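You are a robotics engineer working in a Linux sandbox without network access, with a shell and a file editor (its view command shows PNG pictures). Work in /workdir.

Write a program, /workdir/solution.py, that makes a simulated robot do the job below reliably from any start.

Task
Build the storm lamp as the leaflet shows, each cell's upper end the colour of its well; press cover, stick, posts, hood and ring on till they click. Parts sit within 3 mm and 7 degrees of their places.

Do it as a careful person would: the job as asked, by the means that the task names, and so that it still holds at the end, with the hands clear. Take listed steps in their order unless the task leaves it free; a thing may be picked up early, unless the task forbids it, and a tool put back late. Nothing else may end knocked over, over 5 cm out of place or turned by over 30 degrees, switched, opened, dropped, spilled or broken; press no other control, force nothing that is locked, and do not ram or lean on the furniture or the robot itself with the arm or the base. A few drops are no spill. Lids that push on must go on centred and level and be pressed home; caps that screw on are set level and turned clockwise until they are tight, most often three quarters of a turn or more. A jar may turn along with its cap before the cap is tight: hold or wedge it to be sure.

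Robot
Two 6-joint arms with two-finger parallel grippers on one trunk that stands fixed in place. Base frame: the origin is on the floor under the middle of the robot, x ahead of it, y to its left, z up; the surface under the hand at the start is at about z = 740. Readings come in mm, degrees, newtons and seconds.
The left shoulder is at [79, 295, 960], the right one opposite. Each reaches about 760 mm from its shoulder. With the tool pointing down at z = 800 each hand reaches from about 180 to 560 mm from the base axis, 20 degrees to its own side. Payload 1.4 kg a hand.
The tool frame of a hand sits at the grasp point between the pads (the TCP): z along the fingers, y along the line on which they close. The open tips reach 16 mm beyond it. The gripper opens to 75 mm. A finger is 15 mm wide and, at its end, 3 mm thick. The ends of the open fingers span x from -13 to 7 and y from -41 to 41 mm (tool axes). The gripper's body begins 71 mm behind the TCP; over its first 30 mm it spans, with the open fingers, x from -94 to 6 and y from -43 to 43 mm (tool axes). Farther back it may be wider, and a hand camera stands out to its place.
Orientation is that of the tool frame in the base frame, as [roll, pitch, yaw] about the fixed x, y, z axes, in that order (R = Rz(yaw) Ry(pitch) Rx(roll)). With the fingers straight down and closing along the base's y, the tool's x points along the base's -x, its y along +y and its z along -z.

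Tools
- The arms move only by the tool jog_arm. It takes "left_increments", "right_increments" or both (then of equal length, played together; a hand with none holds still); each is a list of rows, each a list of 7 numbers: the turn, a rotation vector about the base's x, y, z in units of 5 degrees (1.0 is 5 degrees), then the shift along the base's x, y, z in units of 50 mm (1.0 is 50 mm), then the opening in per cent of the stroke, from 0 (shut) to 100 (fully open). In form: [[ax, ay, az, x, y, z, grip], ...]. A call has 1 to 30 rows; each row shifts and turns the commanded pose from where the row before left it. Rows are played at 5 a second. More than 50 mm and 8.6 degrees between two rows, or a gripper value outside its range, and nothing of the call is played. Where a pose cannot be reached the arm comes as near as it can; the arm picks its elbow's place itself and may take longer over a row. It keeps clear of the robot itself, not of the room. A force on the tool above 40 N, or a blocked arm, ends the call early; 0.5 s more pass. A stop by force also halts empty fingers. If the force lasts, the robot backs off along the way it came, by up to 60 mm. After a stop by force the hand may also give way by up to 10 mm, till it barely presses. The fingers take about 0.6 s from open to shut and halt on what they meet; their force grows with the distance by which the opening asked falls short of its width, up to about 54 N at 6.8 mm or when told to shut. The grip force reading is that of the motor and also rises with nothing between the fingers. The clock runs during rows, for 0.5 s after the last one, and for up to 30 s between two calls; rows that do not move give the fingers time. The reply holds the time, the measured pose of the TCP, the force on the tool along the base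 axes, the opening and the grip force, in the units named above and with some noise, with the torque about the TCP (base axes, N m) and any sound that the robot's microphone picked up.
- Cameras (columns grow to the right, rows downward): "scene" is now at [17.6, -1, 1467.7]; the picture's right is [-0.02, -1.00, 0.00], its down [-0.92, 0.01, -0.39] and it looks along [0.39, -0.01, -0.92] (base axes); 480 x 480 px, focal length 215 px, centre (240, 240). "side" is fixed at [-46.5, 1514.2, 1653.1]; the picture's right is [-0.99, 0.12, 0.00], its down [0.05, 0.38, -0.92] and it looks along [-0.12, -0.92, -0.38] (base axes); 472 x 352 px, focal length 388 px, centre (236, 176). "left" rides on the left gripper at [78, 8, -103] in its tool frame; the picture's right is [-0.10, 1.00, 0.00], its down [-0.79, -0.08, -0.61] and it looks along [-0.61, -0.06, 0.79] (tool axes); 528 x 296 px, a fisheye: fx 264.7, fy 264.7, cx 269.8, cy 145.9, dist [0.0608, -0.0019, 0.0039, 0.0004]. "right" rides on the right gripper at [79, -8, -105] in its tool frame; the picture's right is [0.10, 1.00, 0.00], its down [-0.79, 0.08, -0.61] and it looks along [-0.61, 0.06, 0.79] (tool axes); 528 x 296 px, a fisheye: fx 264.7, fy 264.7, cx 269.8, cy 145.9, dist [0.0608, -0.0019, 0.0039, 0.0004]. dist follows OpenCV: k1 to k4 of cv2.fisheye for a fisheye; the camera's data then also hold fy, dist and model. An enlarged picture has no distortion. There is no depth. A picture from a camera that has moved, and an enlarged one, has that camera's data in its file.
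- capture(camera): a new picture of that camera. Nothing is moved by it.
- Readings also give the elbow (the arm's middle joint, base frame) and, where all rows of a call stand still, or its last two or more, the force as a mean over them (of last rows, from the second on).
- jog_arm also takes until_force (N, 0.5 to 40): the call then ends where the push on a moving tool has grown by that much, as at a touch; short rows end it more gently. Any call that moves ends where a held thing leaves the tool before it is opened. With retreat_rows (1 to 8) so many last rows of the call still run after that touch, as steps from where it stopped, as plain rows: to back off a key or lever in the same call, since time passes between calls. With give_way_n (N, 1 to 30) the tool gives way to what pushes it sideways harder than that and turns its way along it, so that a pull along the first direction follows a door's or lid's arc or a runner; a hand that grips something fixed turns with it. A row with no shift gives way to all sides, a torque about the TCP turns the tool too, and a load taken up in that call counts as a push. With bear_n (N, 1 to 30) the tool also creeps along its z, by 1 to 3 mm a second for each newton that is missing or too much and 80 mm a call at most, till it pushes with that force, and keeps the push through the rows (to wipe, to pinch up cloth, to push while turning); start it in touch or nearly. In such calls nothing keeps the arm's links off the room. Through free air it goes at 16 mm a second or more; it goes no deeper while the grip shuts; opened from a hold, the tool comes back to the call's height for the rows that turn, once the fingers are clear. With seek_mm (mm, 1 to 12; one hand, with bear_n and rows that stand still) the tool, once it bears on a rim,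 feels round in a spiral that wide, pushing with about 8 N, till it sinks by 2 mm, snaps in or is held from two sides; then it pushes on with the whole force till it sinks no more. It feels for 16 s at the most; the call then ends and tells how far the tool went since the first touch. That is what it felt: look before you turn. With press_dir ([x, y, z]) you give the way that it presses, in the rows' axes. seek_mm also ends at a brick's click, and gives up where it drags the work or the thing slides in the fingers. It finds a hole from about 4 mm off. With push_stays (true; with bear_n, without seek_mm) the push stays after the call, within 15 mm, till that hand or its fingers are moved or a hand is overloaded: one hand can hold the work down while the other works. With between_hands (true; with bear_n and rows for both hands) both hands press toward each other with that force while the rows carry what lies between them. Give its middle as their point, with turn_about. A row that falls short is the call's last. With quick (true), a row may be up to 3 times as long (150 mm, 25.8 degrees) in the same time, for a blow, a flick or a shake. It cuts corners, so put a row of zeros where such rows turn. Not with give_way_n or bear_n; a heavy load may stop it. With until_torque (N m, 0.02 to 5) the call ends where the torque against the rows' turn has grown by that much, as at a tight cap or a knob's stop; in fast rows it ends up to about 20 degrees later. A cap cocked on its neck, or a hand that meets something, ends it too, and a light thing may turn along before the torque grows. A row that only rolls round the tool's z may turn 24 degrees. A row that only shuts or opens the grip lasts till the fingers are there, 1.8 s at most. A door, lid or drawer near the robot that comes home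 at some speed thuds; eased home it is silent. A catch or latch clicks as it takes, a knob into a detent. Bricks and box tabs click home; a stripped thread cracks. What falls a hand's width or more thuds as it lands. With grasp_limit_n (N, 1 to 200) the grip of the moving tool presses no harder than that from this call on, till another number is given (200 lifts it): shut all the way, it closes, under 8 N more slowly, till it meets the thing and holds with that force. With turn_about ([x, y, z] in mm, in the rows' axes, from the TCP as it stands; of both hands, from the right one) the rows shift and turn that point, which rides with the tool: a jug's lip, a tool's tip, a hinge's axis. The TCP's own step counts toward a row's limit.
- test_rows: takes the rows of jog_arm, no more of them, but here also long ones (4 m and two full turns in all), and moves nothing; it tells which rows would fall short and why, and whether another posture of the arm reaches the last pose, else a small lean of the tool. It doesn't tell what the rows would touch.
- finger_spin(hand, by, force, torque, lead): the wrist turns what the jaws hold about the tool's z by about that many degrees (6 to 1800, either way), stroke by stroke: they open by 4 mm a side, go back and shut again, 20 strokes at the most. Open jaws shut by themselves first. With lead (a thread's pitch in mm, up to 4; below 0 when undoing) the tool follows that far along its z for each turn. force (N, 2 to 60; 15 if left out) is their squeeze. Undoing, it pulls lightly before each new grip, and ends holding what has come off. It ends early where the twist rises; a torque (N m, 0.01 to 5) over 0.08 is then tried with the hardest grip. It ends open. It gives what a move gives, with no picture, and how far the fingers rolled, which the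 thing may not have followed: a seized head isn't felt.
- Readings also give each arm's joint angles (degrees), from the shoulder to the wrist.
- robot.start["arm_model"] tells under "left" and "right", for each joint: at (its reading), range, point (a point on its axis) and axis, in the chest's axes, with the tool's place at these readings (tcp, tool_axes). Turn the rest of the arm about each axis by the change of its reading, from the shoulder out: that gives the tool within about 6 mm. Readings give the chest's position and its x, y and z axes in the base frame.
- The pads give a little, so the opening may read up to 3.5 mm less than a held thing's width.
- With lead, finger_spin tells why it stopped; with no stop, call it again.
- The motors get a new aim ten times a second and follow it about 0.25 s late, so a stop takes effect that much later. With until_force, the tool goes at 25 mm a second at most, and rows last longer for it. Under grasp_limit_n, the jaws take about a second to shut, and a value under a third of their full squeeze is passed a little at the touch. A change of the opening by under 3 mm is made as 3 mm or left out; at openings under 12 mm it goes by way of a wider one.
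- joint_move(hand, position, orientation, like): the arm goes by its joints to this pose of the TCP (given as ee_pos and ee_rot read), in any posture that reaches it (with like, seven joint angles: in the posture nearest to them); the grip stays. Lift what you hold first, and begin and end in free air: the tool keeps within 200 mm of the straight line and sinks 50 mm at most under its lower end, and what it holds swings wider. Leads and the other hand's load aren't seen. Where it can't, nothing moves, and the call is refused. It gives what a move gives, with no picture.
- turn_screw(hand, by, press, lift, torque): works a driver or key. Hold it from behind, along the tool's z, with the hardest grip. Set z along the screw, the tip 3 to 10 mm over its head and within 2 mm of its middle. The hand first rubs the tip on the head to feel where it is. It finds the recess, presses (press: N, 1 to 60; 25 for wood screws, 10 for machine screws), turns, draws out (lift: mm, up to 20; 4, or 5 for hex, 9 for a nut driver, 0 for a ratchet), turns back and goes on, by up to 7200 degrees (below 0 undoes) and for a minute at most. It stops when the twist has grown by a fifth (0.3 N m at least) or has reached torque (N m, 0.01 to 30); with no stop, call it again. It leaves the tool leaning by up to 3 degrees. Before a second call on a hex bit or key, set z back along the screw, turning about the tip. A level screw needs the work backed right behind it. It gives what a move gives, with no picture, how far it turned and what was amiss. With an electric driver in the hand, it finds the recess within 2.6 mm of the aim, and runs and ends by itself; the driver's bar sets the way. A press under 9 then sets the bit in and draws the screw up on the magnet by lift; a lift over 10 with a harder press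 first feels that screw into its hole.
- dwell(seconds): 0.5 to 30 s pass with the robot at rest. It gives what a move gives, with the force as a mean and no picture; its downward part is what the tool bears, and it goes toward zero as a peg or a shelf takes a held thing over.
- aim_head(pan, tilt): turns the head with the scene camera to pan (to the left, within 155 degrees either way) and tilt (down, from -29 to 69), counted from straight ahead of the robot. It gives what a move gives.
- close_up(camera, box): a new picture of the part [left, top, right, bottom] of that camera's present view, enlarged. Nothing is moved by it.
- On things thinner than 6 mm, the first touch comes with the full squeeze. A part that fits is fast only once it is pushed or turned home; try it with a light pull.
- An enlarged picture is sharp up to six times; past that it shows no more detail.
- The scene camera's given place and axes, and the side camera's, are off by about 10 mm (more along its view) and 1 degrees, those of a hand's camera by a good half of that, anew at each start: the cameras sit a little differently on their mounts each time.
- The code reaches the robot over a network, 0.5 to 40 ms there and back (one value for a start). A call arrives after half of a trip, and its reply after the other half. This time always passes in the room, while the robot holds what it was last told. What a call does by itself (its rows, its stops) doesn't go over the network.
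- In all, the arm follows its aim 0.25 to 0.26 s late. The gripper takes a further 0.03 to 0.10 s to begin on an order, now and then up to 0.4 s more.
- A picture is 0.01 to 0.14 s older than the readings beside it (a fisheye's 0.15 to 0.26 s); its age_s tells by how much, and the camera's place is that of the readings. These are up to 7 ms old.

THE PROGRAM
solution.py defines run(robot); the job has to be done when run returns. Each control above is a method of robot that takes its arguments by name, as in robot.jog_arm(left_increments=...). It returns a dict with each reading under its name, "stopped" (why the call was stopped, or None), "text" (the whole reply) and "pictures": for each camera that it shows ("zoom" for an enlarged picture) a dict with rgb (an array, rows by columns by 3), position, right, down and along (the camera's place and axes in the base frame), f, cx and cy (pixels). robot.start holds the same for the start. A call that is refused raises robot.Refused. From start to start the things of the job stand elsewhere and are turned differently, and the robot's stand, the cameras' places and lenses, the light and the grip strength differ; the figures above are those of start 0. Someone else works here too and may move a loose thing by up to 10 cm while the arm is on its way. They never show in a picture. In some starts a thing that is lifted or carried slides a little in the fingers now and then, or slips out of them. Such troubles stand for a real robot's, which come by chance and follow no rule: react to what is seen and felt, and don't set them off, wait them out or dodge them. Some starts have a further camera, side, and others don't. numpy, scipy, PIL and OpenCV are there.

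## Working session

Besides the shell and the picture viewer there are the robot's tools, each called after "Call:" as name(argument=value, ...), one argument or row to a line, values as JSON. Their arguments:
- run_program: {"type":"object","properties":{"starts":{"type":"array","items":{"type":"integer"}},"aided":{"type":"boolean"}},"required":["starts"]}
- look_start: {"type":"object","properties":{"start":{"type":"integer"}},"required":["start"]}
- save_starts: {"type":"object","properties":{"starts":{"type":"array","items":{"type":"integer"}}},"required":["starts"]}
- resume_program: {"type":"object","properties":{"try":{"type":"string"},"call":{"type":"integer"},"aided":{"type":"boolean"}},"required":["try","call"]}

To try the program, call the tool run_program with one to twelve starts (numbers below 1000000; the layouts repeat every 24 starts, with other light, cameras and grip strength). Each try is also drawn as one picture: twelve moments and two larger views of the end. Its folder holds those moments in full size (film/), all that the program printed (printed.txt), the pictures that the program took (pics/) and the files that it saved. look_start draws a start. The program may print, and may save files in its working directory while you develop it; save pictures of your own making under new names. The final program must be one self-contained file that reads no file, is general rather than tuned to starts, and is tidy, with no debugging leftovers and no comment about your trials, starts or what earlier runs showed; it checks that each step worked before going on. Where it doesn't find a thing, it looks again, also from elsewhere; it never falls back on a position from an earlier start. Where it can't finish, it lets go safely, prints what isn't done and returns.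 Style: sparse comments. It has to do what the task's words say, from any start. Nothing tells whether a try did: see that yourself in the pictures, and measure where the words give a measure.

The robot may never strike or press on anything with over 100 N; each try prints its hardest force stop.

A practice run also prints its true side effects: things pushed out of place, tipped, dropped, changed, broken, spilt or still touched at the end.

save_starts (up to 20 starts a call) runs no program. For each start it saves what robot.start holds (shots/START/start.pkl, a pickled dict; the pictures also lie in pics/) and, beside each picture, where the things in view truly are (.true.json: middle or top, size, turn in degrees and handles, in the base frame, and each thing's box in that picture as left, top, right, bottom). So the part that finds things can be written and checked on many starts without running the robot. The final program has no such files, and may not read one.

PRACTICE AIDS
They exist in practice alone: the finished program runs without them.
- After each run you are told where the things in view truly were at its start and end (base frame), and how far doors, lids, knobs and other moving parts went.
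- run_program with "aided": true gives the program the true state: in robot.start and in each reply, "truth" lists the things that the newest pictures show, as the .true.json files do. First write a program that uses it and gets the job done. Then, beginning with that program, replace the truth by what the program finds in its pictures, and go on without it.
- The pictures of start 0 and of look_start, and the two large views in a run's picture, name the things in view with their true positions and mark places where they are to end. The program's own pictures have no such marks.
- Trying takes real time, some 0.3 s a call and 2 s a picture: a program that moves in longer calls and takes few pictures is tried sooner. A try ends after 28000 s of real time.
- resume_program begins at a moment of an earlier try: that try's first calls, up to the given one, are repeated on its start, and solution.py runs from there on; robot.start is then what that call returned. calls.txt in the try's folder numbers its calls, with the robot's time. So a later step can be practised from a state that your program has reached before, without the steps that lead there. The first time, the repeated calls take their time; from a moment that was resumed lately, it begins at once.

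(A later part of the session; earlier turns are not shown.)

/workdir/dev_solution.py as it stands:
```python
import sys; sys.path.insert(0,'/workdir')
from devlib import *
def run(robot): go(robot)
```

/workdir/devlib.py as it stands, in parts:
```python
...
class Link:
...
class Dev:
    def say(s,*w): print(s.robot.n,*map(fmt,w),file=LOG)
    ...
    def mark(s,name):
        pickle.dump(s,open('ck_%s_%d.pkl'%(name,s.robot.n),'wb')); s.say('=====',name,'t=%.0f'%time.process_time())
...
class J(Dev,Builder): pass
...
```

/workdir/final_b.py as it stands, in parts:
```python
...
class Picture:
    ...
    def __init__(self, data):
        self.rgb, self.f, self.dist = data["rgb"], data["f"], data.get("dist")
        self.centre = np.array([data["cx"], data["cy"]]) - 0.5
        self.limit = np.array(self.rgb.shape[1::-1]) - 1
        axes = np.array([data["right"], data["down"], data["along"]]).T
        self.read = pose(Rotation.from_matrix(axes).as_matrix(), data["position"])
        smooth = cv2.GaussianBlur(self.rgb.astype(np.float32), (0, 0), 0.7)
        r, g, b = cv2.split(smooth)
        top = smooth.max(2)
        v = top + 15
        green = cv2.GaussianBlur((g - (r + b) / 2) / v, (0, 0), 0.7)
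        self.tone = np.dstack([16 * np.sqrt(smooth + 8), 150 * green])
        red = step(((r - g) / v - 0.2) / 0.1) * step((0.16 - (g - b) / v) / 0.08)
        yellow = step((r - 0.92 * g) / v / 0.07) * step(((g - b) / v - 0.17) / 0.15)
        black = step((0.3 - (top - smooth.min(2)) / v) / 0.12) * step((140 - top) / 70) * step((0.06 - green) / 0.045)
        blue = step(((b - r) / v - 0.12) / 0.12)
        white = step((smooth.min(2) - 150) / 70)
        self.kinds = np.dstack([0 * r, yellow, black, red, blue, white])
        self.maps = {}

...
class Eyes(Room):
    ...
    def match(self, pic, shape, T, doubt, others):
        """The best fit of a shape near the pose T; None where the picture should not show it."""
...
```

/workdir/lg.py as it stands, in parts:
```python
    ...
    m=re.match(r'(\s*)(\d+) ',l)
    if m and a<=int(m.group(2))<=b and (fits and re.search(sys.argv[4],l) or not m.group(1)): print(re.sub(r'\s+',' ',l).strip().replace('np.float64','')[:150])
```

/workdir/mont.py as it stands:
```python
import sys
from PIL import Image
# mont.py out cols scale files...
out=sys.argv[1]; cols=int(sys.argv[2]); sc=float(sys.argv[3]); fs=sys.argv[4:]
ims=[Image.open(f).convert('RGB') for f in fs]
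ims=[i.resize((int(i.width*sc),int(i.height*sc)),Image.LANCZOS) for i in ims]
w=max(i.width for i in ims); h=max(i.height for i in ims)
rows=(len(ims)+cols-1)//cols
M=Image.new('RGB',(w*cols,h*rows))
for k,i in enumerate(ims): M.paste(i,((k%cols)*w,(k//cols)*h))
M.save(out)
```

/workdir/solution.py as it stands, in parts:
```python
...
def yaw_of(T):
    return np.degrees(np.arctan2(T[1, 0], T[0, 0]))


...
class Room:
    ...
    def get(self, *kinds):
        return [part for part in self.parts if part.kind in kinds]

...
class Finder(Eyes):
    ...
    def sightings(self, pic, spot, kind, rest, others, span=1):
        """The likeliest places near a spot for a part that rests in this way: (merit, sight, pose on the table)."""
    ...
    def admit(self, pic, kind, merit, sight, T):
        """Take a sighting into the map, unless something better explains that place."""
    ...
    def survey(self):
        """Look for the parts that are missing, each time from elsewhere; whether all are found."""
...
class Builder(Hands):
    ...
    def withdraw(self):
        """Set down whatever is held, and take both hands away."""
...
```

View /workdir/runs/046_start85/film.png

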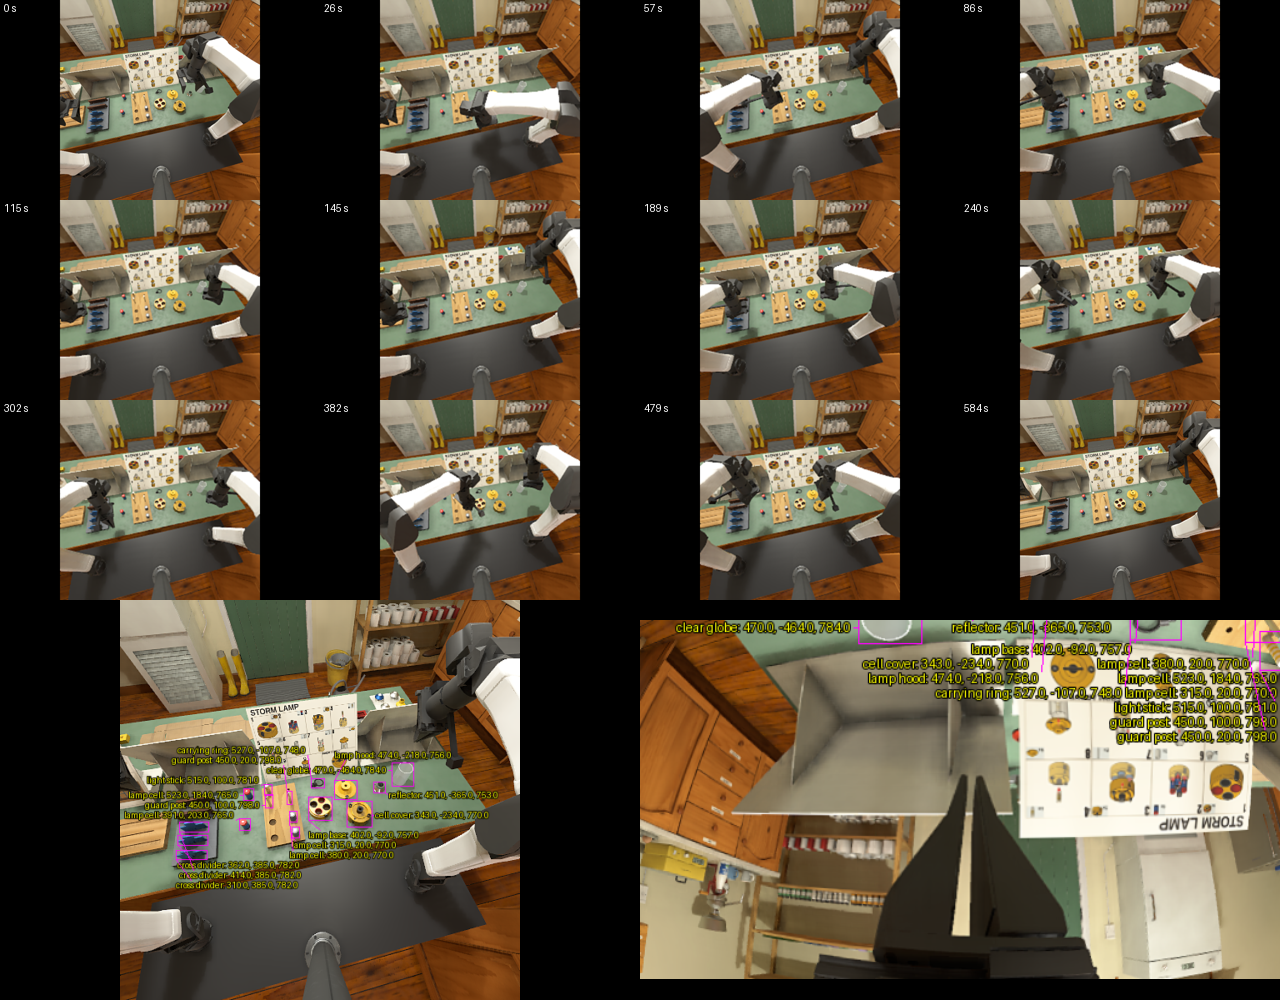

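View /workdir/runs/046_start75/film.png

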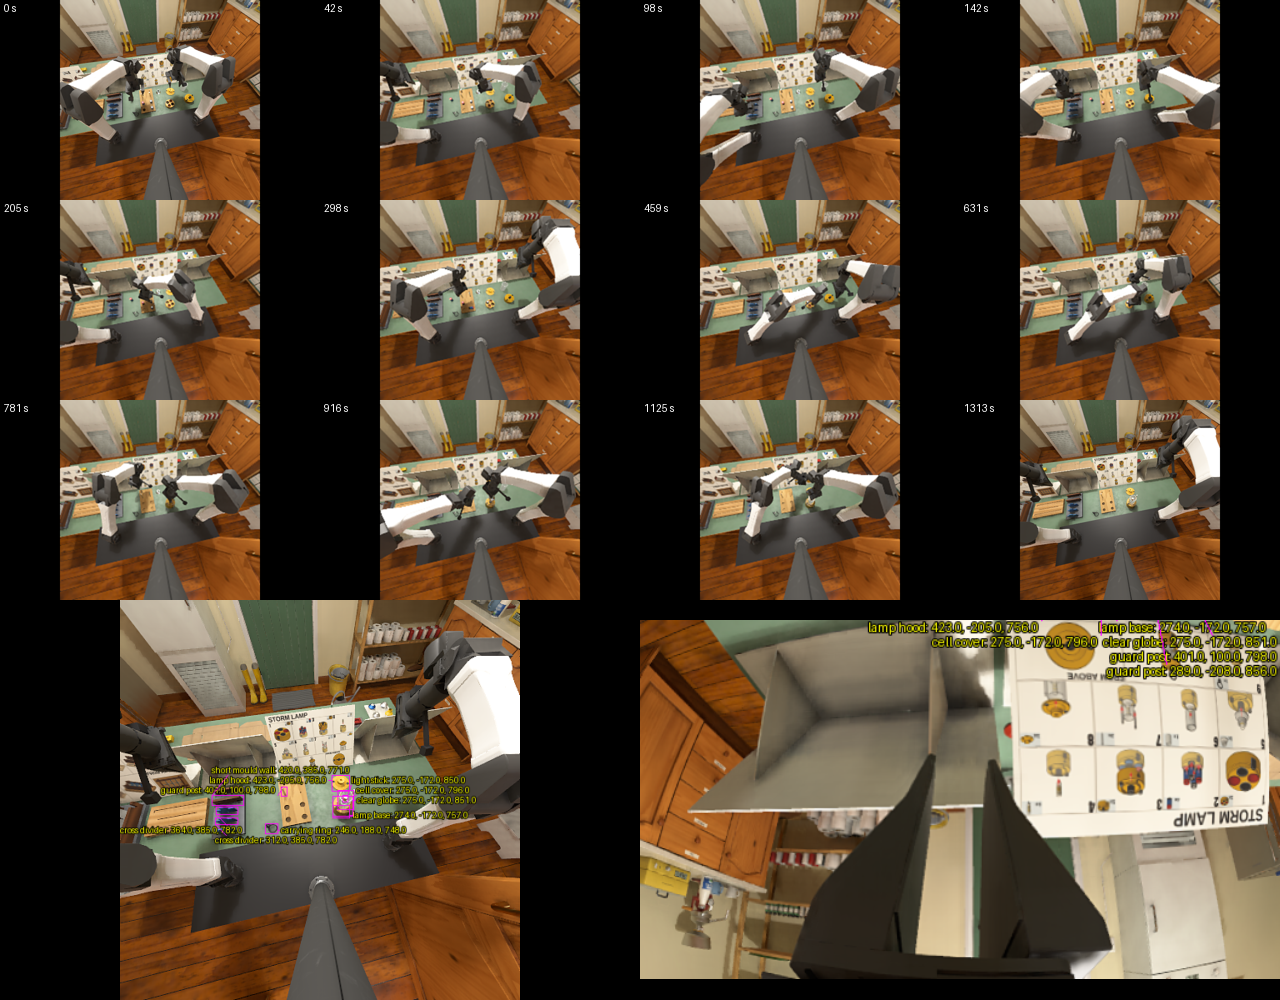

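```bash
cd /workdir; cp dev_solution.py solution.py
```

```text
(no output)
```

Call:
run_program(
  starts=[85,75],
  aided=true,
)

```text
start 85: the program ran to its end; ended at 604 s after 419 calls; force stops 0; side effects: none; picture: runs/047_start85/film.png
truly, at the start (base frame, mm): lamp base middle [402.0, -92.0, 757.0], turned -70.0 degrees; lamp cell middle [523.0, 184.0, 765.0], turned -13.0 degrees; lamp cell middle [391.0, 203.0, 765.0], turned 43.0 degrees; lamp cell middle [315.0, 20.0, 770.0], turned 90.0 degrees; lamp cell middle [380.0, 20.0, 770.0], turned 90.0 degrees; reflector middle [451.0, -365.0, 753.0], turned 131.0 degrees; clear globe middle [470.0, -464.0, 784.0], turned 63.0 degrees; cell cover middle [343.0, -234.0, 770.0], turned -135.0 degrees; light stick middle [515.0, 100.0, 781.0], turned -90.0 degrees; guard post middle [450.0, 100.0, 798.0], turned -90.0 degrees; guard post middle [450.0, 20.0, 798.0], turned -90.0 degrees; lamp hood middle [474.0, -218.0, 756.0], turned -4.0 degrees; carrying ring middle [527.0, -107.0, 748.0], turned 27.0 degrees; cross divider middle [310.0, 385.0, 782.0], turned -90.0 degrees; cross divider middle [362.0, 385.0, 782.0], turned -90.0 degrees; cross divider middle [414.0, 385.0, 782.0], turned -90.0 degrees
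truly, at the end (base frame, mm): lamp base middle [402.0, -92.0, 757.0], turned -70.0 degrees; lamp cell middle [523.0, 184.0, 765.0], turned -13.0 degrees; lamp cell middle [391.0, 203.0, 765.0], turned 43.0 degrees; lamp cell middle [315.0, 20.0, 770.0], turned 90.0 degrees; lamp cell middle [380.0, 20.0, 770.0], turned 90.0 degrees; reflector middle [451.0, -365.0, 753.0], turned 131.0 degrees; clear globe middle [470.0, -464.0, 784.0], turned 63.0 degrees; cell cover middle [343.0, -234.0, 770.0], turned -135.0 degrees; light stick middle [515.0, 100.0, 781.0], turned -90.0 degrees; guard post middle [450.0, 100.0, 798.0], turned -90.0 degrees; guard post middle [450.0, 20.0, 798.0], turned -90.0 degrees; lamp hood middle [474.0, -218.0, 756.0], turned -4.0 degrees; carrying ring middle [527.0, -107.0, 748.0], turned 27.0 degrees; cross divider middle [362.0, 385.0, 782.0], turned -90.0 degrees; cross divider middle [414.0, 385.0, 782.0], turned -90.0 degrees; cross divider middle [310.0, 385.0, 782.0], turned -90.0 degrees
FAILED 413 the parts are not all found
troubles: []

start 75: the program ran to its end; ended at 1299 s after 826 calls; force stops 0; side effects: none; picture: runs/047_start75/film.png
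truly, at the start (base frame, mm): lamp base middle [276.0, -161.0, 757.0], turned -75.0 degrees; lamp cell middle [331.0, 100.0, 770.0], turned -12.0 degrees; lamp cell middle [398.0, 214.0, 765.0], turned -144.0 degrees; lamp cell middle [265.0, 20.0, 770.0], turned 90.0 degrees; lamp cell middle [330.0, 20.0, 770.0], turned 90.0 degrees; reflector middle [441.0, -73.0, 753.0], turned 115.0 degrees; clear globe middle [430.0, -352.0, 784.0], turned -114.0 degrees; cell cover middle [292.0, -368.0, 770.0], turned -61.0 degrees; light stick middle [465.0, 100.0, 781.0], turned -90.0 degrees; guard post middle [400.0, 100.0, 798.0], turned -90.0 degrees; guard post middle [400.0, 20.0, 798.0], turned -90.0 degrees; lamp hood middle [423.0, -205.0, 756.0], turned -110.0 degrees; carrying ring middle [246.0, 188.0, 748.0], turned -36.0 degrees; lamp parts board middle [365.0, 60.0, 749.0], turned -90.0 degrees; storm lamp leaflet middle [624.0, -98.0, 873.0], turned -90.0 degrees; cross divider middle [312.0, 385.0, 782.0], turned -90.0 degrees
truly, at the end (base frame, mm): lamp base middle [274.0, -161.0, 757.0], turned -75.0 degrees; lamp cell middle [298.0, -174.0, 771.0], turned -104.0 degrees; lamp cell middle [252.0, -148.0, 771.0], turned 154.0 degrees; lamp cell middle [288.0, -138.0, 771.0], turned 74.0 degrees; lamp cell middle [261.0, -184.0, 771.0], turned 74.0 degrees; reflector middle [275.0, -161.0, 819.0], turned 100.0 degrees; clear globe middle [274.0, -161.0, 851.0], turned -83.0 degrees; cell cover middle [275.0, -161.0, 796.0], turned -75.0 degrees; light stick middle [275.0, -161.0, 850.0], turned -30.0 degrees; guard post middle [265.0, -123.0, 856.0], turned -30.0 degrees; guard post middle [285.0, -199.0, 856.0], turned 166.0 degrees; lamp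 hood middle [275.0, -161.0, 912.0], turned -75.0 degrees; carrying ring middle [275.0, -161.0, 949.0], turned -75.0 degrees; cross divider middle [364.0, 385.0, 782.0], turned -90.0 degrees; short mould wall middle [420.0, 385.0, 771.0], turned -90.0 degrees; cross divider middle [312.0, 385.0, 782.0], turned -90.0 degrees
DONE 821
troubles: []
```

```bash
cd /workdir; cp final_b.py solution.py; grep -E "survey|inspect|marks|wells" runs/047_start85/log.txt | sed 's/np.float64//g; s/np.float32//g' | cut -c1-330 | head -50
```

```text
49 survey [('base', (0.52)), ('ring', (0.43)), ('red cell', (0.58)), ('board', (0.57)), ('red cell', (0.54)), ('cover', (0.41)), ('hood', (0.46)), ('globe', (0.58)), ('reflector', (0.4))]
52 inspect base [(0.55)] base
52 marks base {0: (0.38), 90: (0.05), 180: (0.03), 270: (0.01)}
52 wells [9.4 0.3 9.  0.3]
55 inspect cover [(0.46)] cover
55 marks cover {0: 0.0, 180: (0.0)}
58 inspect cover [(0.34)] cover
58 marks cover {0: 0.0, 180: (0.0)}
61 inspect cover [(0.45)] cover
61 marks cover {0: (0.77), 180: (0.0)}
64 inspect reflector [(0.39)] reflector
67 inspect ring [(0.47), (0.08)] ring
120 survey [('base', (0.55)), ('ring', (0.47)), ('red cell', (0.58)), ('board', (0.57)), ('red cell', (0.54)), ('cover', (0.45)), ('hood', (0.46)), ('globe', (0.58)), ('reflector', (0.39))]
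168 survey [('base', (0.55)), ('ring', (0.47)), ('red cell', (0.58)), ('board', (0.57)), ('red cell', (0.54)), ('cover', (0.45)), ('hood', (0.46)), ('globe', (0.58)), ('reflector', (0.39))]
218 survey [('base', (0.55)), ('ring', (0.47)), ('red cell', (0.58)), ('board', (0.57)), ('red cell', (0.54)), ('cover', (0.45)), ('hood', (0.46)), ('globe', (0.58)), ('reflector', (0.39))]
266 survey [('base', (0.55)), ('ring', (0.47)), ('red cell', (0.58)), ('board', (0.57)), ('red cell', (0.54)), ('cover', (0.45)), ('hood', (0.46)), ('globe', (0.58)), ('reflector', (0.39))]
321 survey [('base', (0.55)), ('ring', (0.47)), ('red cell', (0.58)), ('board', (0.57)), ('red cell', (0.54)), ('cover', (0.45)), ('hood', (0.46)), ('globe', (0.58)), ('reflector', (0.39))]
368 survey [('base', (0.55)), ('ring', (0.47)), ('red cell', (0.58)), ('board', (0.57)), ('red cell', (0.54)), ('cover', (0.45)), ('hood', (0.46)), ('globe', (0.58)), ('reflector', (0.39))]
413 survey [('base', (0.55)), ('ring', (0.47)), ('red cell', (0.58)), ('board', (0.57)), ('red cell', (0.54)), ('cover', (0.45)), ('hood', (0.46)), ('globe', (0.58)), ('reflector', (0.39))]
```

```bash
cd /workdir; grep -v "view" runs/047_start85/log.txt | head -30 | cut -c1-150; ls runs/047_start85/pics | grep png | head -40 | tr '\n' ' '; ls runs/047_start85/ov runs/047_start85/*.pkl | head -20; python mont.py m.png 4 0.75 $(ls runs/047_start85/pics/*zoom*.png | sed -n 3,14p)
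```

```text
    5 l hand score 0.48 n 195 sur 6 [ 4.9 -0.2  7.6 -0.1  0.1 -0.5]
    7 r hand score 0.61 n 195 sur 4 [-7.7  3.3  0.6  0.1 -0.2  0. ]
49 survey [('base', np.float64(0.52)), ('ring', np.float64(0.43)), ('red cell', np.float64(0.58)), ('board', np.float64(0.57)), ('red cell', np.float6
52 inspect base [np.float64(0.55)] base
52 marks base {0: np.float64(0.38), 90: np.float64(0.05), 180: np.float64(0.03), 270: np.float64(0.01)}
52 wells [9.4 0.3 9.  0.3]
55 inspect cover [np.float64(0.46)] cover
55 marks cover {0: 0.0, 180: np.float64(0.0)}
58 inspect cover [np.float64(0.34)] cover
58 marks cover {0: 0.0, 180: np.float64(0.0)}
61 inspect cover [np.float64(0.45)] cover
61 marks cover {0: np.float64(0.77), 180: np.float64(0.0)}
64 inspect reflector [np.float64(0.39)] reflector
67 inspect ring [np.float64(0.47), np.float64(0.08)] ring
    69 l hand score 0.40 n 205 sur 1 [ 0.1 -0.2  0.5 -0.2 -0.3 -0.6]
    71 r hand score 0.46 n 201 sur 0 [-0.3  0.1  0.4 -0.  -0.   0. ]
120 survey [('base', np.float64(0.55)), ('ring', np.float64(0.47)), ('red cell', np.float64(0.58)), ('board', np.float64(0.57)), ('red cell', np.float
    122 l hand score 0.42 n 204 sur 0 [-0.1 -0.   0.  -0.  -0.3 -0.2]
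    124 r hand score 0.49 n 201 sur 0 [-0.1  0.1  0.1 -0.   0.1  0.1]
168 survey [('base', np.float64(0.55)), ('ring', np.float64(0.47)), ('red cell', np.float64(0.58)), ('board', np.float64(0.57)), ('red cell', np.float
    170 l hand score 0.39 n 204 sur 0 [ 0.1  0.1  0.1  0.  -0.2  0. ]
    172 r hand score 0.49 n 199 sur 0 [-0.3  0.1  0.5 -0.3 -0.2 -0.1]
218 survey [('base', np.float64(0.55)), ('ring', np.float64(0.47)), ('red cell', np.float64(0.58)), ('board', np.float64(0.57)), ('red cell', np.float
    220 l hand score 0.40 n 204 sur 0 [-0.   0.  -0.  -0.  -0.1  0. ]
    222 r hand score 0.48 n 200 sur 0 [-0.1  0.   0.1 -0.2 -0.1 -0.1]
266 survey [('base', np.float64(0.55)), ('ring', np.float64(0.47)), ('red cell', np.float64(0.58)), ('board', np.float64(0.57)), ('red cell', np.float
    268 l hand score 0.43 n 204 sur 0 [ 0.2 -0.   0.1 -0.1  0.3 -0.1]
    270 r hand score 0.51 n 201 sur 0 [ 0.   0.  -0.1  0.1  0.2  0.1]
321 survey [('base', np.float64(0.55)), ('ring', np.float64(0.47)), ('red cell', np.float64(0.58)), ('board', np.float64(0.57)), ('red cell', np.float
    323 l hand score 0.32 n 205 sur 1 [-0.4 -0.1  0.2 -0.1 -0.5 -0.2]
000_left.png 000_right.png 000_scene.png 000_side.png 002_left.png 003_right.png 005_zoom.png 008_zoom.png 011_zoom.png 012_zoom.png 014_zoom.png 015_zoom.png 020_zoom.png 024_zoom.png 030_zoom.png 031_zoom.png 036_zoom.png 040_zoom.png 044_zoom.png 048_zoom.png 052_zoom.png 056_zoom.png 057_zoom.png 058_zoom.png 063_zoom.png 064_zoom.png 068_zoom.png 072_zoom.png 075_zoom.png 078_zoom.png 082_zoom.png 085_zoom.png 088_zoom.png 090_zoom.png 096_zoom.png 097_zoom.png 098_zoom.png 104_zoom.png 107_zoom.png 110_zoom.png runs/047_start85/ov:
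0005.jpg
0007.jpg
0069.jpg
0071.jpg
0122.jpg
0124.jpg
0170.jpg
0172.jpg
0220.jpg
0222.jpg
0268.jpg
0270.jpg
0323.jpg
0325.jpg
0370.jpg
0372.jpgls: cannot access 'runs/047_start85/*.pkl': No such file or directory
```

View /workdir/m.png

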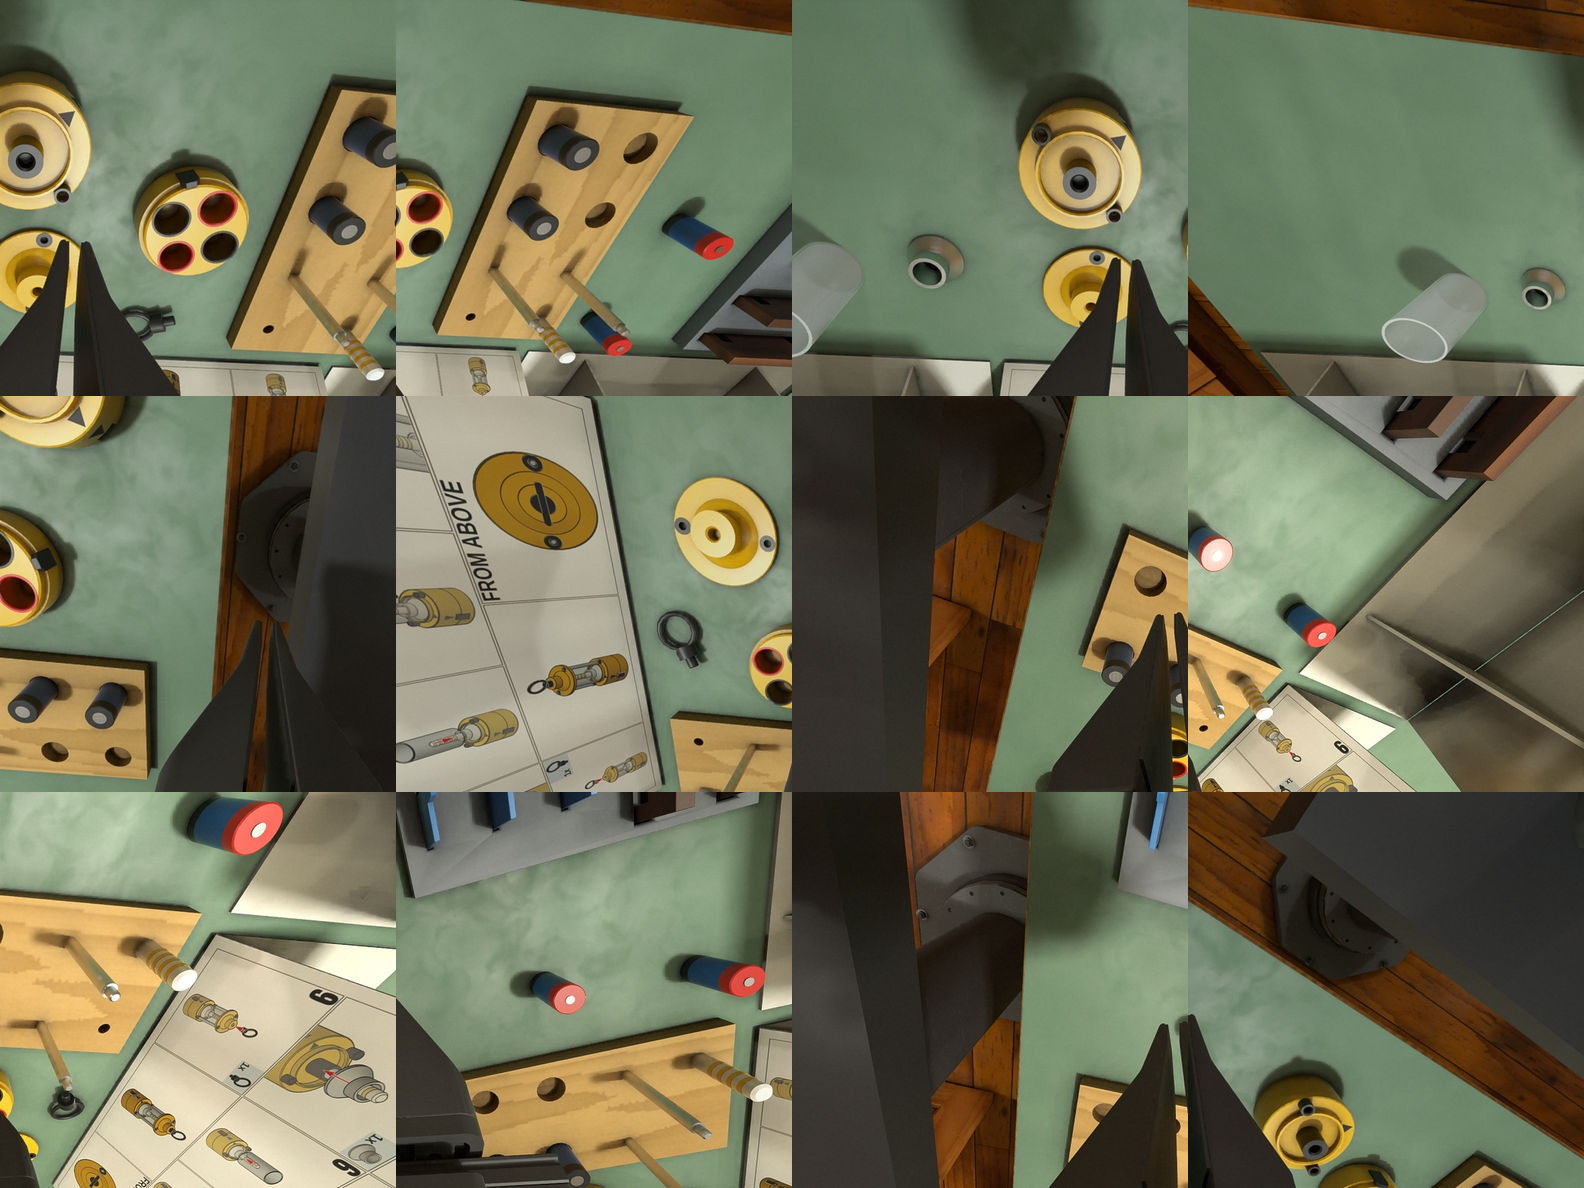

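```bash
cd /workdir; cat > probe_solution.py <<'E'
import sys; sys.path.insert(0,'/workdir')
from devlib import *
def run(robot):
    j=J(Link(robot)); admit,sightings=J.admit,J.sightings
    def a(s,pic,kind,merit,sight,T):
        admit(s,pic,kind,merit,sight,T); s.say('admit',kind,float(merit),T[:3,3],float(yaw_of(T)),*[v for p in s.get(kind) for v in ('|',p.T[:3,3],float(yaw_of(p.T)))])
    def g(s,pic,spot,kind,*x):
        r=sightings(s,pic,spot,kind,*x)
        if kind=='black cell': s.say('  black',np.array(spot),*[v for m,_,T in r[:3] for v in (float(m),T[:3,3])],'board',*[p.T[:3,3] for p in s.get('board')])
        return r
    J.admit,J.sightings=a,g
    j.survey(); j.mark('s'); j.withdraw()
E
cp probe_solution.py solution.py
```

```text
(no output)
```

Call:
run_program(
  starts=[85],
  aided=true,
)

```text
start 85: the program ran to its end; ended at 181 s after 73 calls; force stops 0; side effects: none; picture: runs/048_start85/film.png
truly, at the start (base frame, mm): lamp base middle [402.0, -92.0, 757.0], turned -70.0 degrees; lamp cell middle [523.0, 184.0, 765.0], turned -13.0 degrees; lamp cell middle [391.0, 203.0, 765.0], turned 43.0 degrees; lamp cell middle [315.0, 20.0, 770.0], turned 90.0 degrees; lamp cell middle [380.0, 20.0, 770.0], turned 90.0 degrees; reflector middle [451.0, -365.0, 753.0], turned 131.0 degrees; clear globe middle [470.0, -464.0, 784.0], turned 63.0 degrees; cell cover middle [343.0, -234.0, 770.0], turned -135.0 degrees; light stick middle [515.0, 100.0, 781.0], turned -90.0 degrees; guard post middle [450.0, 100.0, 798.0], turned -90.0 degrees; guard post middle [450.0, 20.0, 798.0], turned -90.0 degrees; lamp hood middle [474.0, -218.0, 756.0], turned -4.0 degrees; carrying ring middle [527.0, -107.0, 748.0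], turned 27.0 degrees; cross divider middle [310.0, 385.0, 782.0], turned -90.0 degrees; cross divider middle [362.0, 385.0, 782.0], turned -90.0 degrees; cross divider middle [414.0, 385.0, 782.0], turned -90.0 degrees
truly, at the end (base frame, mm): lamp base middle [402.0, -92.0, 757.0], turned -70.0 degrees; lamp cell middle [523.0, 184.0, 765.0], turned -13.0 degrees; lamp cell middle [391.0, 203.0, 765.0], turned 43.0 degrees; lamp cell middle [315.0, 20.0, 770.0], turned 90.0 degrees; lamp cell middle [380.0, 20.0, 770.0], turned 90.0 degrees; reflector middle [451.0, -365.0, 753.0], turned 131.0 degrees; clear globe middle [470.0, -464.0, 784.0], turned 63.0 degrees; cell cover middle [343.0, -234.0, 770.0], turned -135.0 degrees; light stick middle [515.0, 100.0, 781.0], turned -90.0 degrees; guard post middle [450.0, 100.0, 798.0], turned -90.0 degrees; guard post middle [450.0, 20.0, 798.0], turned -90.0 degrees; lamp hood middle [474.0, -218.0, 756.0], turned -4.0 degrees; carrying ring middle [527.0, -107.0, 748.0], turned 27.0 degrees; cross divider middle [362.0, 385.0, 782.0], turned -90.0 degrees; cross divider middle [414.0, 385.0, 782.0], turned -90.0 degrees; cross divider middle [310.0, 385.0, 782.0], turned -90.0 degrees
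```

```bash
cd /workdir; cp final_b.py solution.py; grep -E "admit (board|black|red)|black" runs/048_start85/log.txt | sed 's/np.float64//g' | cut -c1-200 | head -50
```

```text
10 admit board 0.43 [406.5  42.5 740. ] 0.00 | [421.6  49.8 740. ] 1.83
10 admit board 0.38 [401.   42.9 740. ] 0.00 | [421.6  49.8 740. ] 1.83
10 admit board 0.25 [347.4  42.8 740. ] 0.00 | [421.6  49.8 740. ] 1.83
10   black [ 390. -120.] 0.29 [386.6   8.1 745. ] 0.23 [322.9   6.6 745.1] 0.16 [ 397.5 -126.7  740. ] board [421.6  49.8 740. ]
10 admit black cell 0.29 [386.6   8.1 745. ] 0.00 | [386.6   8.1 745. ] 0.00
11 admit board 0.57 [420.1  50.9 740. ] 0.00 | [411.2  64.4 740. ] 1.65
11 admit board 0.27 [303.8  51.2 740. ] 0.00 | [411.2  64.4 740. ] 1.65
11   black [390.  40.] 0.35 [312.4  21.5 745.1] 0.34 [377.3  23.4 745.1] 0.13 [389.3 -65.1 740. ] board [411.2  64.4 740. ]
11 admit black cell 0.35 [312.4  21.5 745.1] 0.00 | [386.6   8.1 745. ] 0.00 | [312.4  21.5 745.1] 0.00
11 admit black cell 0.34 [377.3  23.4 745.1] 0.00 | [312.4  21.5 745.1] 0.00 | [377.3  23.4 745.1] 0.00
12   black [ 390. -280.] 0.14 [ 352.3 -231.8  740. ] 0.13 [ 447.5 -351.3  740. ] board [411.2  64.4 740. ]
13   black [ 390. -440.] 0.15 [ 445.9 -351.9  740. ] 0.13 [ 437.3 -346.5  740. ] 0.09 [ 459.9 -457.4  740. ] board [411.2  64.4 740. ]
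16 admit board 0.41 [412.1  67.  740. ] 3.00 | [413.8  65.6 740. ] 1.19
16 admit board 0.28 [295.5  63.9 740. ] 1.00 | [413.8  65.6 740. ] 1.19
16 admit board 0.25 [271.5  63.4 740. ] 0.00 | [413.8  65.6 740. ] 1.19
16   black [ 230. -120.] 0.08 [ 329.4 -201.   740. ] 0.08 [ 172.6 -192.2  740. ] 0.03 [185.1 -31.7 740. ] board [413.8  65.6 740. ]
19 admit board 0.25 [405.8  70.8 740. ] 0.00 | [413.8  65.6 740. ] 1.19
19   black [ 550. -120.] 0.17 [600.1 -59.9 740. ] 0.12 [ 508.8 -126.7  740. ] 0.10 [ 479.4 -203.   740. ] board [413.8  65.6 740. ]
24   black [230.  40.] 0.28 [318.4  17.7 745.1] 0.09 [211.2 114.1 740. ] 0.09 [311.3 114.  745.1] board [413.9  65.7 740. ]
24 admit black cell 0.28 [318.4  17.7 745.1] 0.00 | [377.3  23.4 745.1] 0.00 | [312.4  21.5 745.1] 0.00
25 admit board 0.28 [428.3  64.9 740. ] 0.00 | [413.9  65.7 740. ] 1.15
25   black [550. 200.] 0.30 [516.8 187.9 740. ] 0.09 [620.6 125.3 740. ] board [413.9  65.7 740. ]
25 admit red cell 0.56 [519.4 187.4 740. ] 0.00 | [524.4 190.3 740. ] 0.00
25 admit black cell 0.30 [516.8 187.9 740. ] 0.00 | [377.3  23.4 745.1] 0.00 | [312.4  21.5 745.1] 0.00
28 admit board 0.37 [419.2  64.1 740. ] 0.00 | [413.9  65.7 740. ] 1.15
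28 admit board 0.29 [456.3  63.1 740. ] 0.00 | [413.9  65.7 740. ] 1.15
28   black [550.  40.] 0.15 [604.6 -68.6 740. ] 0.15 [501.  -68.2 740. ] board [413.9  65.7 740. ]
31 admit board 0.50 [420.8  66.5 740. ] 0.00 | [415.6  65.5 740. ] 0.98
31 admit board 0.41 [440.9  66.1 740. ] 0.00 | [436.6  65.5 740. ] 0.87
31 admit board 0.35 [494.2  66.2 740. ] 0.00 | [436.6  65.5 740. ] 0.87
31   black [390. 200.] 0.32 [388.1 209.  740. ] 0.10 [498.4 201.5 740. ] 0.08 [386.  128.3 740. ] board [436.6  65.5 740. ]
31 admit red cell 0.54 [389.3 207.3 740. ] 0.00 | [521.8 189.9 740. ] 0.00 | [389.5 207.9 740. ] 0.00
31 admit black cell 0.32 [388.1 209.  740. ] 0.00 | [377.3  23.4 745.1] 0.00 | [312.4  21.5 745.1] 0.00
34   black [230. 200.] 0.11 [294.3 109.3 740. ] 0.11 [208.7 165.7 740. ] board [436.6  65.5 740. ]
37   black [ 230. -280.] 0.23 [ 358.8 -207.1  740. ] 0.11 [ 329.8 -214.2  740. ] 0.00 [ 351.5 -343.7  740. ] board [436.6  65.5 740. ]
40   black [ 550. -280.] 0.13 [ 455.7 -359.1  740. ] 0.11 [ 490.4 -244.4  740. ] 0.06 [ 651.3 -335.6  740. ] board [436.5  65.6 740. ]
43   black [390. 360.] 0.12 [424.5 413.7 740. ] 0.11 [448.3 452.8 740. ] 0.10 [298.2 420.9 740. ] board [436.9  66.4 740. ]
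44   black [230. 360.] 0.09 [289.6 338.2 740. ] 0.09 [170.8 368.  740. ] 0.06 [344.2 399.1 740. ] board [436.9  66.4 740. ]
45   black [550. 360.] 0.14 [500.1 452.6 740. ] 0.12 [471.3 333.4 740. ] board [436.9  66.4 740. ]
48   black [ 230. -440.] 0.09 [ 213.1 -350.   740. ] 0.09 [ 179.3 -380.8  740. ] 0.01 [ 280.8 -349.2  740. ] board [436.9  66.4 740. ]
49   black [ 550. -440.] 0.12 [ 442.4 -362.7  740. ] 0.11 [ 598.  -385.5  740. ] 0.06 [ 566.3 -400.   740. ] board [436.9  66.4 740. ]
```

```bash
cd /workdir; d=runs/046_start75; awk '{printf "%s%s ", ($1%10==0? "\n"$1"@"$2":":""), substr($4,1,1)}' $d/calls.txt | tail -26; echo; ls $d/pics/*.png | tail -100 | sed 's/.*pics.//; s/.png//' | tr '\n' ' '
```

```text
580@916.8:c j c c j j c c j c 
590@928.6:c j j c c j c c j c 
600@939.8:c j j c c t j c c j 
610@954.6:j c j c j j j j c t 
620@974.8:j j t j c c c j c c 
630@988.0:j c c j j c c j j c 
640@997.7:c j c c j c c j j c 
650@1009.6:c t j t j c c j j c 
660@1026.7:j c j j c t j j t j 
670@1053.3:c c c j c c j c c j 
680@1063.0:j j j j c c j j j j 
690@1077.5:j c c j j j j j c c 
700@1089.0:j j j c c j j j c c 
710@1101.6:j j c c t j j c c j 
720@1120.4:j c j c j j j j c t 
730@1139.8:j j j t j c c c j j 
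740@1163.7:t j j t j c t j c c 
750@1184.1:t j c t j c j t j c 
760@1197.3:t j c c t j c c j t 
770@1211.8:j c t j c c c t j c 
780@1223.1:j t j c c c t j c t 
790@1233.3:j c j t j c c t j c 
800@1244.9:t j c t j c j t j c 
810@1257.7:c t j c c t j c j t 
820@1274.1:j j t j t t j j c j 
830@1295.0:j j j j j j c t j 
635_zoom 636_zoom 639_zoom 640_zoom 642_zoom 643_zoom 646_zoom 647_zoom 649_zoom 650_zoom 652_zoom 653_zoom 656_zoom 657_zoom 660_right 661_zoom 664_zoom 666_zoom 672_zoom 678_zoom 679_zoom 680_zoom 682_zoom 683_zoom 685_zoom 686_zoom 689_zoom 690_zoom 693_zoom 694_zoom 696_zoom 697_zoom 699_zoom 700_zoom 703_zoom 704_zoom 710_right 711_zoom 714_zoom 716_zoom 719_zoom 725_zoom 726_zoom 727_zoom 729_zoom 730_zoom 732_zoom 733_zoom 739_zoom 740_zoom 747_zoom 748_zoom 754_zoom 755_zoom 759_zoom 760_zoom 764_zoom 765_zoom 768_zoom 769_zoom 773_right 774_zoom 777_zoom 779_zoom 785_zoom 792_zoom 793_zoom 794_zoom 802_zoom 805_zoom 806_zoom 810_zoom 813_zoom 817_zoom 820_zoom 821_zoom 824_zoom 825_zoom 829_zoom 832_zoom 833_zoom 834_zoom 837_zoom 841_zoom 842_zoom 843_zoom 846_zoom 849_zoom 853_zoom 854_zoom 857_zoom 860_zoom 864_zoom 868_zoom 869_zoom 872_zoom 873_zoom 876_zoom 887_zoom 895_zoom 
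```

```bash
cd /workdir; d=runs/046_start75/pics; python mont.py m.png 7 0.48 $(for n in 725 726 727 729 730 732 733 739 740 747 748 754 755 759 760 764 765 768 769 774 777 779 785 792 793 794 802 805; do echo $d/${n}_zoom.png; done)
```

```text
(no output)
```

View /workdir/m.png

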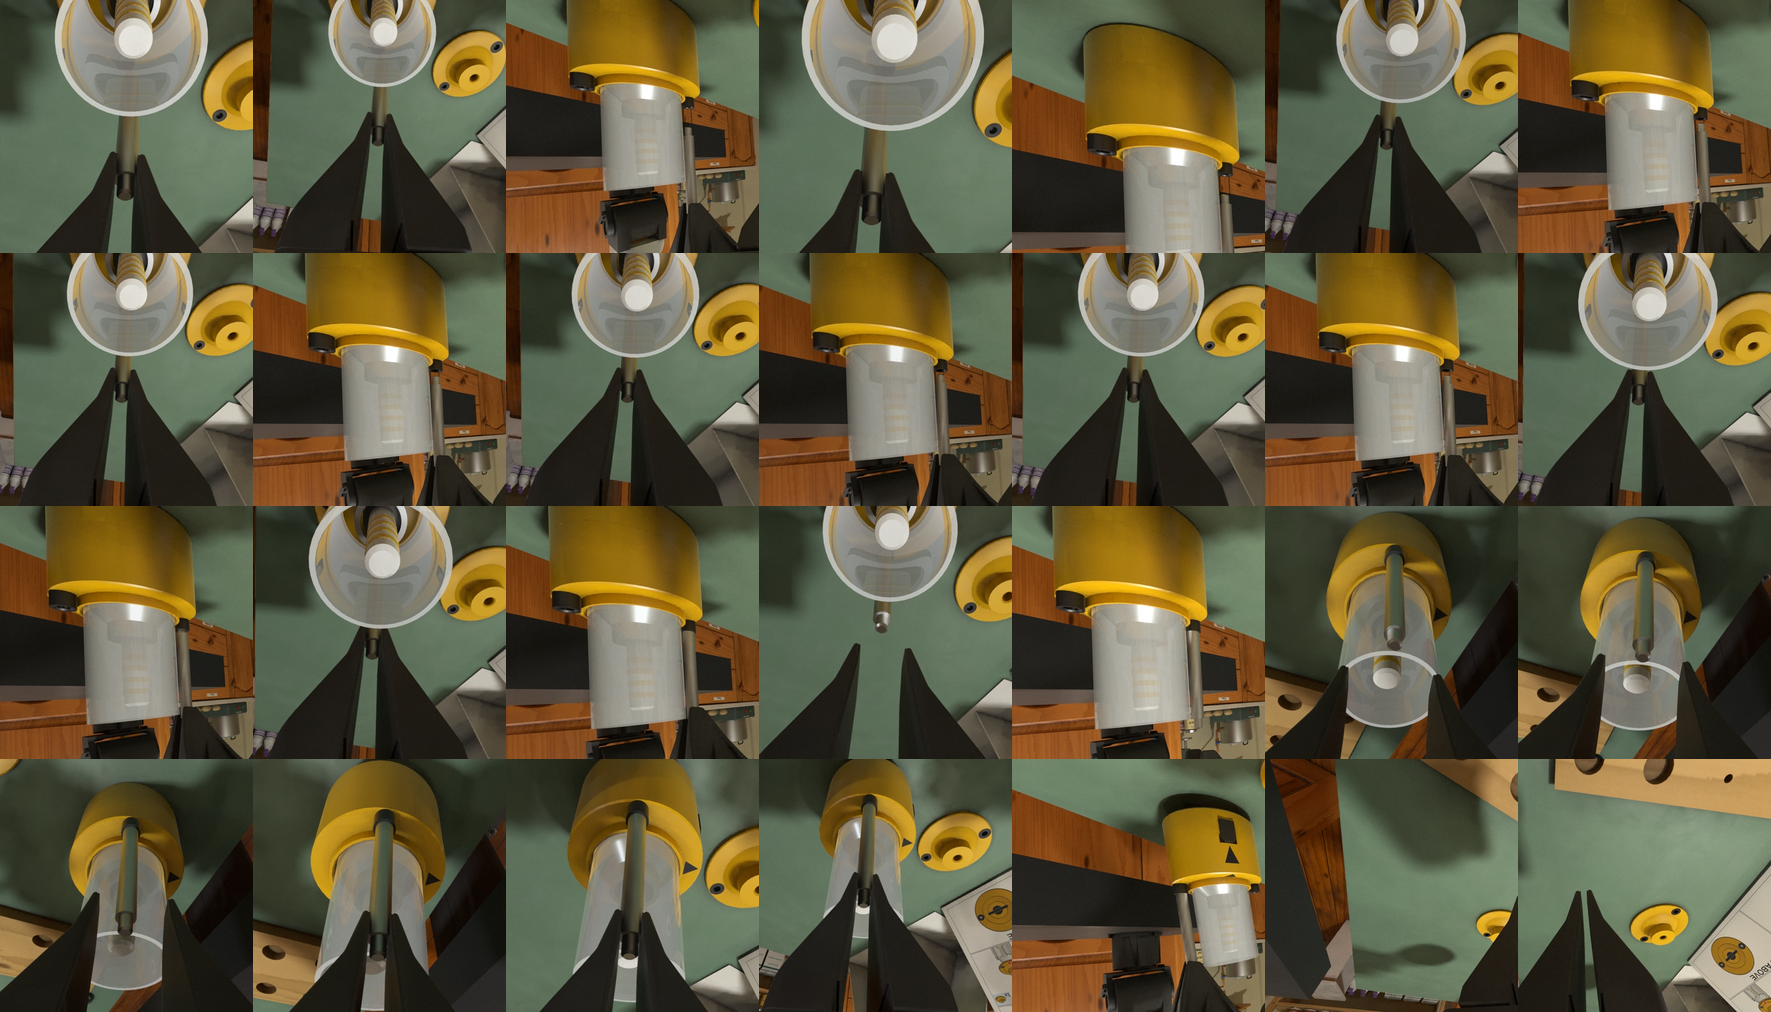

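```bash
cd /workdir; cat > ls2.py <<'E'
import re,glob,sys,collections
import numpy as np
K=['c','c','c','c','cover','stick','refl','globe','post','post','hood','ring','end']
R=collections.defaultdict(list)
for f in sorted(sum([glob.glob('runs/%s/log.txt'%a) for a in sys.argv[1:]],[])):
    step=None
    for l in open(f):
        m=re.match(r'(\d+) (.*)',l)
        if not m: continue
        t=m.group(2).strip()
        if t.startswith('====='):
            w=t.split()[1]; step=int(w[1:]) if w[1:].isdigit() else None
        if t.startswith('left at') and step is not None:
            v=[float(x) for x in re.findall(r'-?\d+\.?\d*',t)][:6]
            R[K[step],t.split(']')[1].split()[0]].append((round(float(np.hypot(*v[:2])),1),v[2],round(float(np.hypot(*v[3:5])),1),v[5],f.split('/')[1],int(m.group(1))))
for k,v in sorted(R.items()):
    print(k,len(v),'lat',sorted(x[0] for x in v)[-6:],'z',sorted(x[1] for x in v)[:2],sorted(x[1] for x in v)[-5:],'tilt',sorted(x[2] for x in v)[-4:],'yaw',sorted(abs(x[3]) for x in v)[-3:])
    if k[1]=='True' or k[0] in('c','refl','globe'): print('    ',[x for x in v if x[0]>2.3 or x[1]>2 or x[2]>5])
E
python ls2.py '025*' '029*' '03*' '04[0-2]*' '044*67' '045*' '047*' | cut -c1-420
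```

```text
('c', 'False') 200 lat [2.8, 3.0, 3.1, 4.2, 4.5, 13.7] z [-7.4, -4.4] [-0.0, -0.0, 0.1, 1.2, 1.3] tilt [3.6, 3.6, 4.0, 4.0] yaw [1.7, 2.4, 11.2]
     [(3.1, -0.1, 3.2, 0.0, '035_start53', 312), (2.6, -0.2, 3.6, 0.2, '035_start55', 288), (2.8, -0.1, 3.1, -0.1, '035_start58', 324), (4.2, -0.3, 1.3, 0.7, '036_start16', 331), (3.0, -3.3, 0.5, -0.4, '036_start16', 384), (13.7, -4.4, 3.3, -11.2, '036_start16', 425), (2.6, -7.4, 1.7, 0.4, '036_start16', 478), (4.5, -4.1, 4.0, 2.4, '036_start16', 552)]
('cover', 'False') 4 lat [0.1, 0.3, 0.4, 0.5] z [-0.1, -0.0] [-0.1, -0.0, 0.6, 0.9] tilt [0.2, 0.3, 0.3, 0.3] yaw [0.6, 0.9, 1.6]
('cover', 'True') 45 lat [0.3, 0.4, 0.4, 0.4, 0.9, 1.1] z [-1.4, -1.2] [0.3, 0.3, 0.4, 0.4, 0.4] tilt [0.4, 0.4, 0.4, 0.5] yaw [0.9, 0.9, 2.0]
     []
('globe', 'False') 43 lat [1.0, 1.0, 1.0, 1.1, 1.2, 1.3] z [-0.7, -0.6] [-0.2, -0.2, -0.2, -0.1, -0.1] tilt [0.2, 0.2, 0.3, 0.3] yaw [0.3, 0.3, 0.4]
     []
('hood', 'False') 6 lat [0.1, 0.3, 0.3, 0.4, 0.4, 0.5] z [1.1, 1.2] [1.2, 1.2, 1.3, 1.3, 1.5] tilt [0.1, 0.1, 0.2, 0.3] yaw [0.2, 0.3, 0.4]
('hood', 'True') 39 lat [0.4, 0.4, 0.4, 0.5, 0.7, 1.0] z [-0.3, -0.2] [0.2, 0.2, 0.2, 0.3, 0.3] tilt [0.2, 0.3, 0.3, 0.4] yaw [0.3, 0.3, 0.8]
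     []
('post', 'False') 8 lat [0.1, 0.3, 0.3, 0.3, 0.5, 1.1] z [1.0, 1.0] [1.2, 1.3, 1.4, 1.4, 1.5] tilt [0.1, 0.1, 0.2, 0.3] yaw [0.3, 0.3, 0.5]
('post', 'True') 80 lat [0.6, 0.7, 0.8, 0.8, 0.9, 0.9] z [-8.3, -5.3] [0.2, 0.2, 0.2, 0.2, 0.2] tilt [0.5, 0.5, 2.2, 4.9] yaw [0.6, 0.7, 0.9]
     []
('refl', 'False') 43 lat [0.7, 0.7, 0.7, 0.7, 0.7, 0.7] z [-0.2, -0.1] [0.1, 0.2, 0.2, 0.2, 0.2] tilt [0.3, 0.3, 0.3, 0.4] yaw [0.2, 0.3, 0.3]
     []
('ring', 'False') 4 lat [0.0, 0.1, 0.1, 0.3] z [1.4, 1.6] [1.4, 1.6, 1.7, 1.7] tilt [0.1, 0.1, 0.1, 0.1] yaw [0.9, 1.1, 1.2]
('ring', 'True') 35 lat [0.2, 0.2, 0.2, 0.4, 0.5, 0.7] z [-0.7, -0.4] [0.5, 0.5, 0.5, 0.5, 0.5] tilt [0.3, 0.3, 0.3, 0.3] yaw [0.9, 1.0, 1.0]
     []
('stick', 'False') 4 lat [0.2, 0.2, 0.3, 0.3] z [7.7, 7.8] [7.7, 7.8, 8.4, 8.5] tilt [0.3, 0.4, 0.4, 0.6] yaw [0.1, 0.2, 0.5]
('stick', 'True') 44 lat [0.4, 0.4, 0.4, 0.4, 0.4, 0.4] z [-1.0, -1.0] [-0.5, -0.5, -0.4, -0.4, -0.3] tilt [0.8, 0.9, 0.9, 1.5] yaw [0.4, 0.4, 0.4]
     []
```

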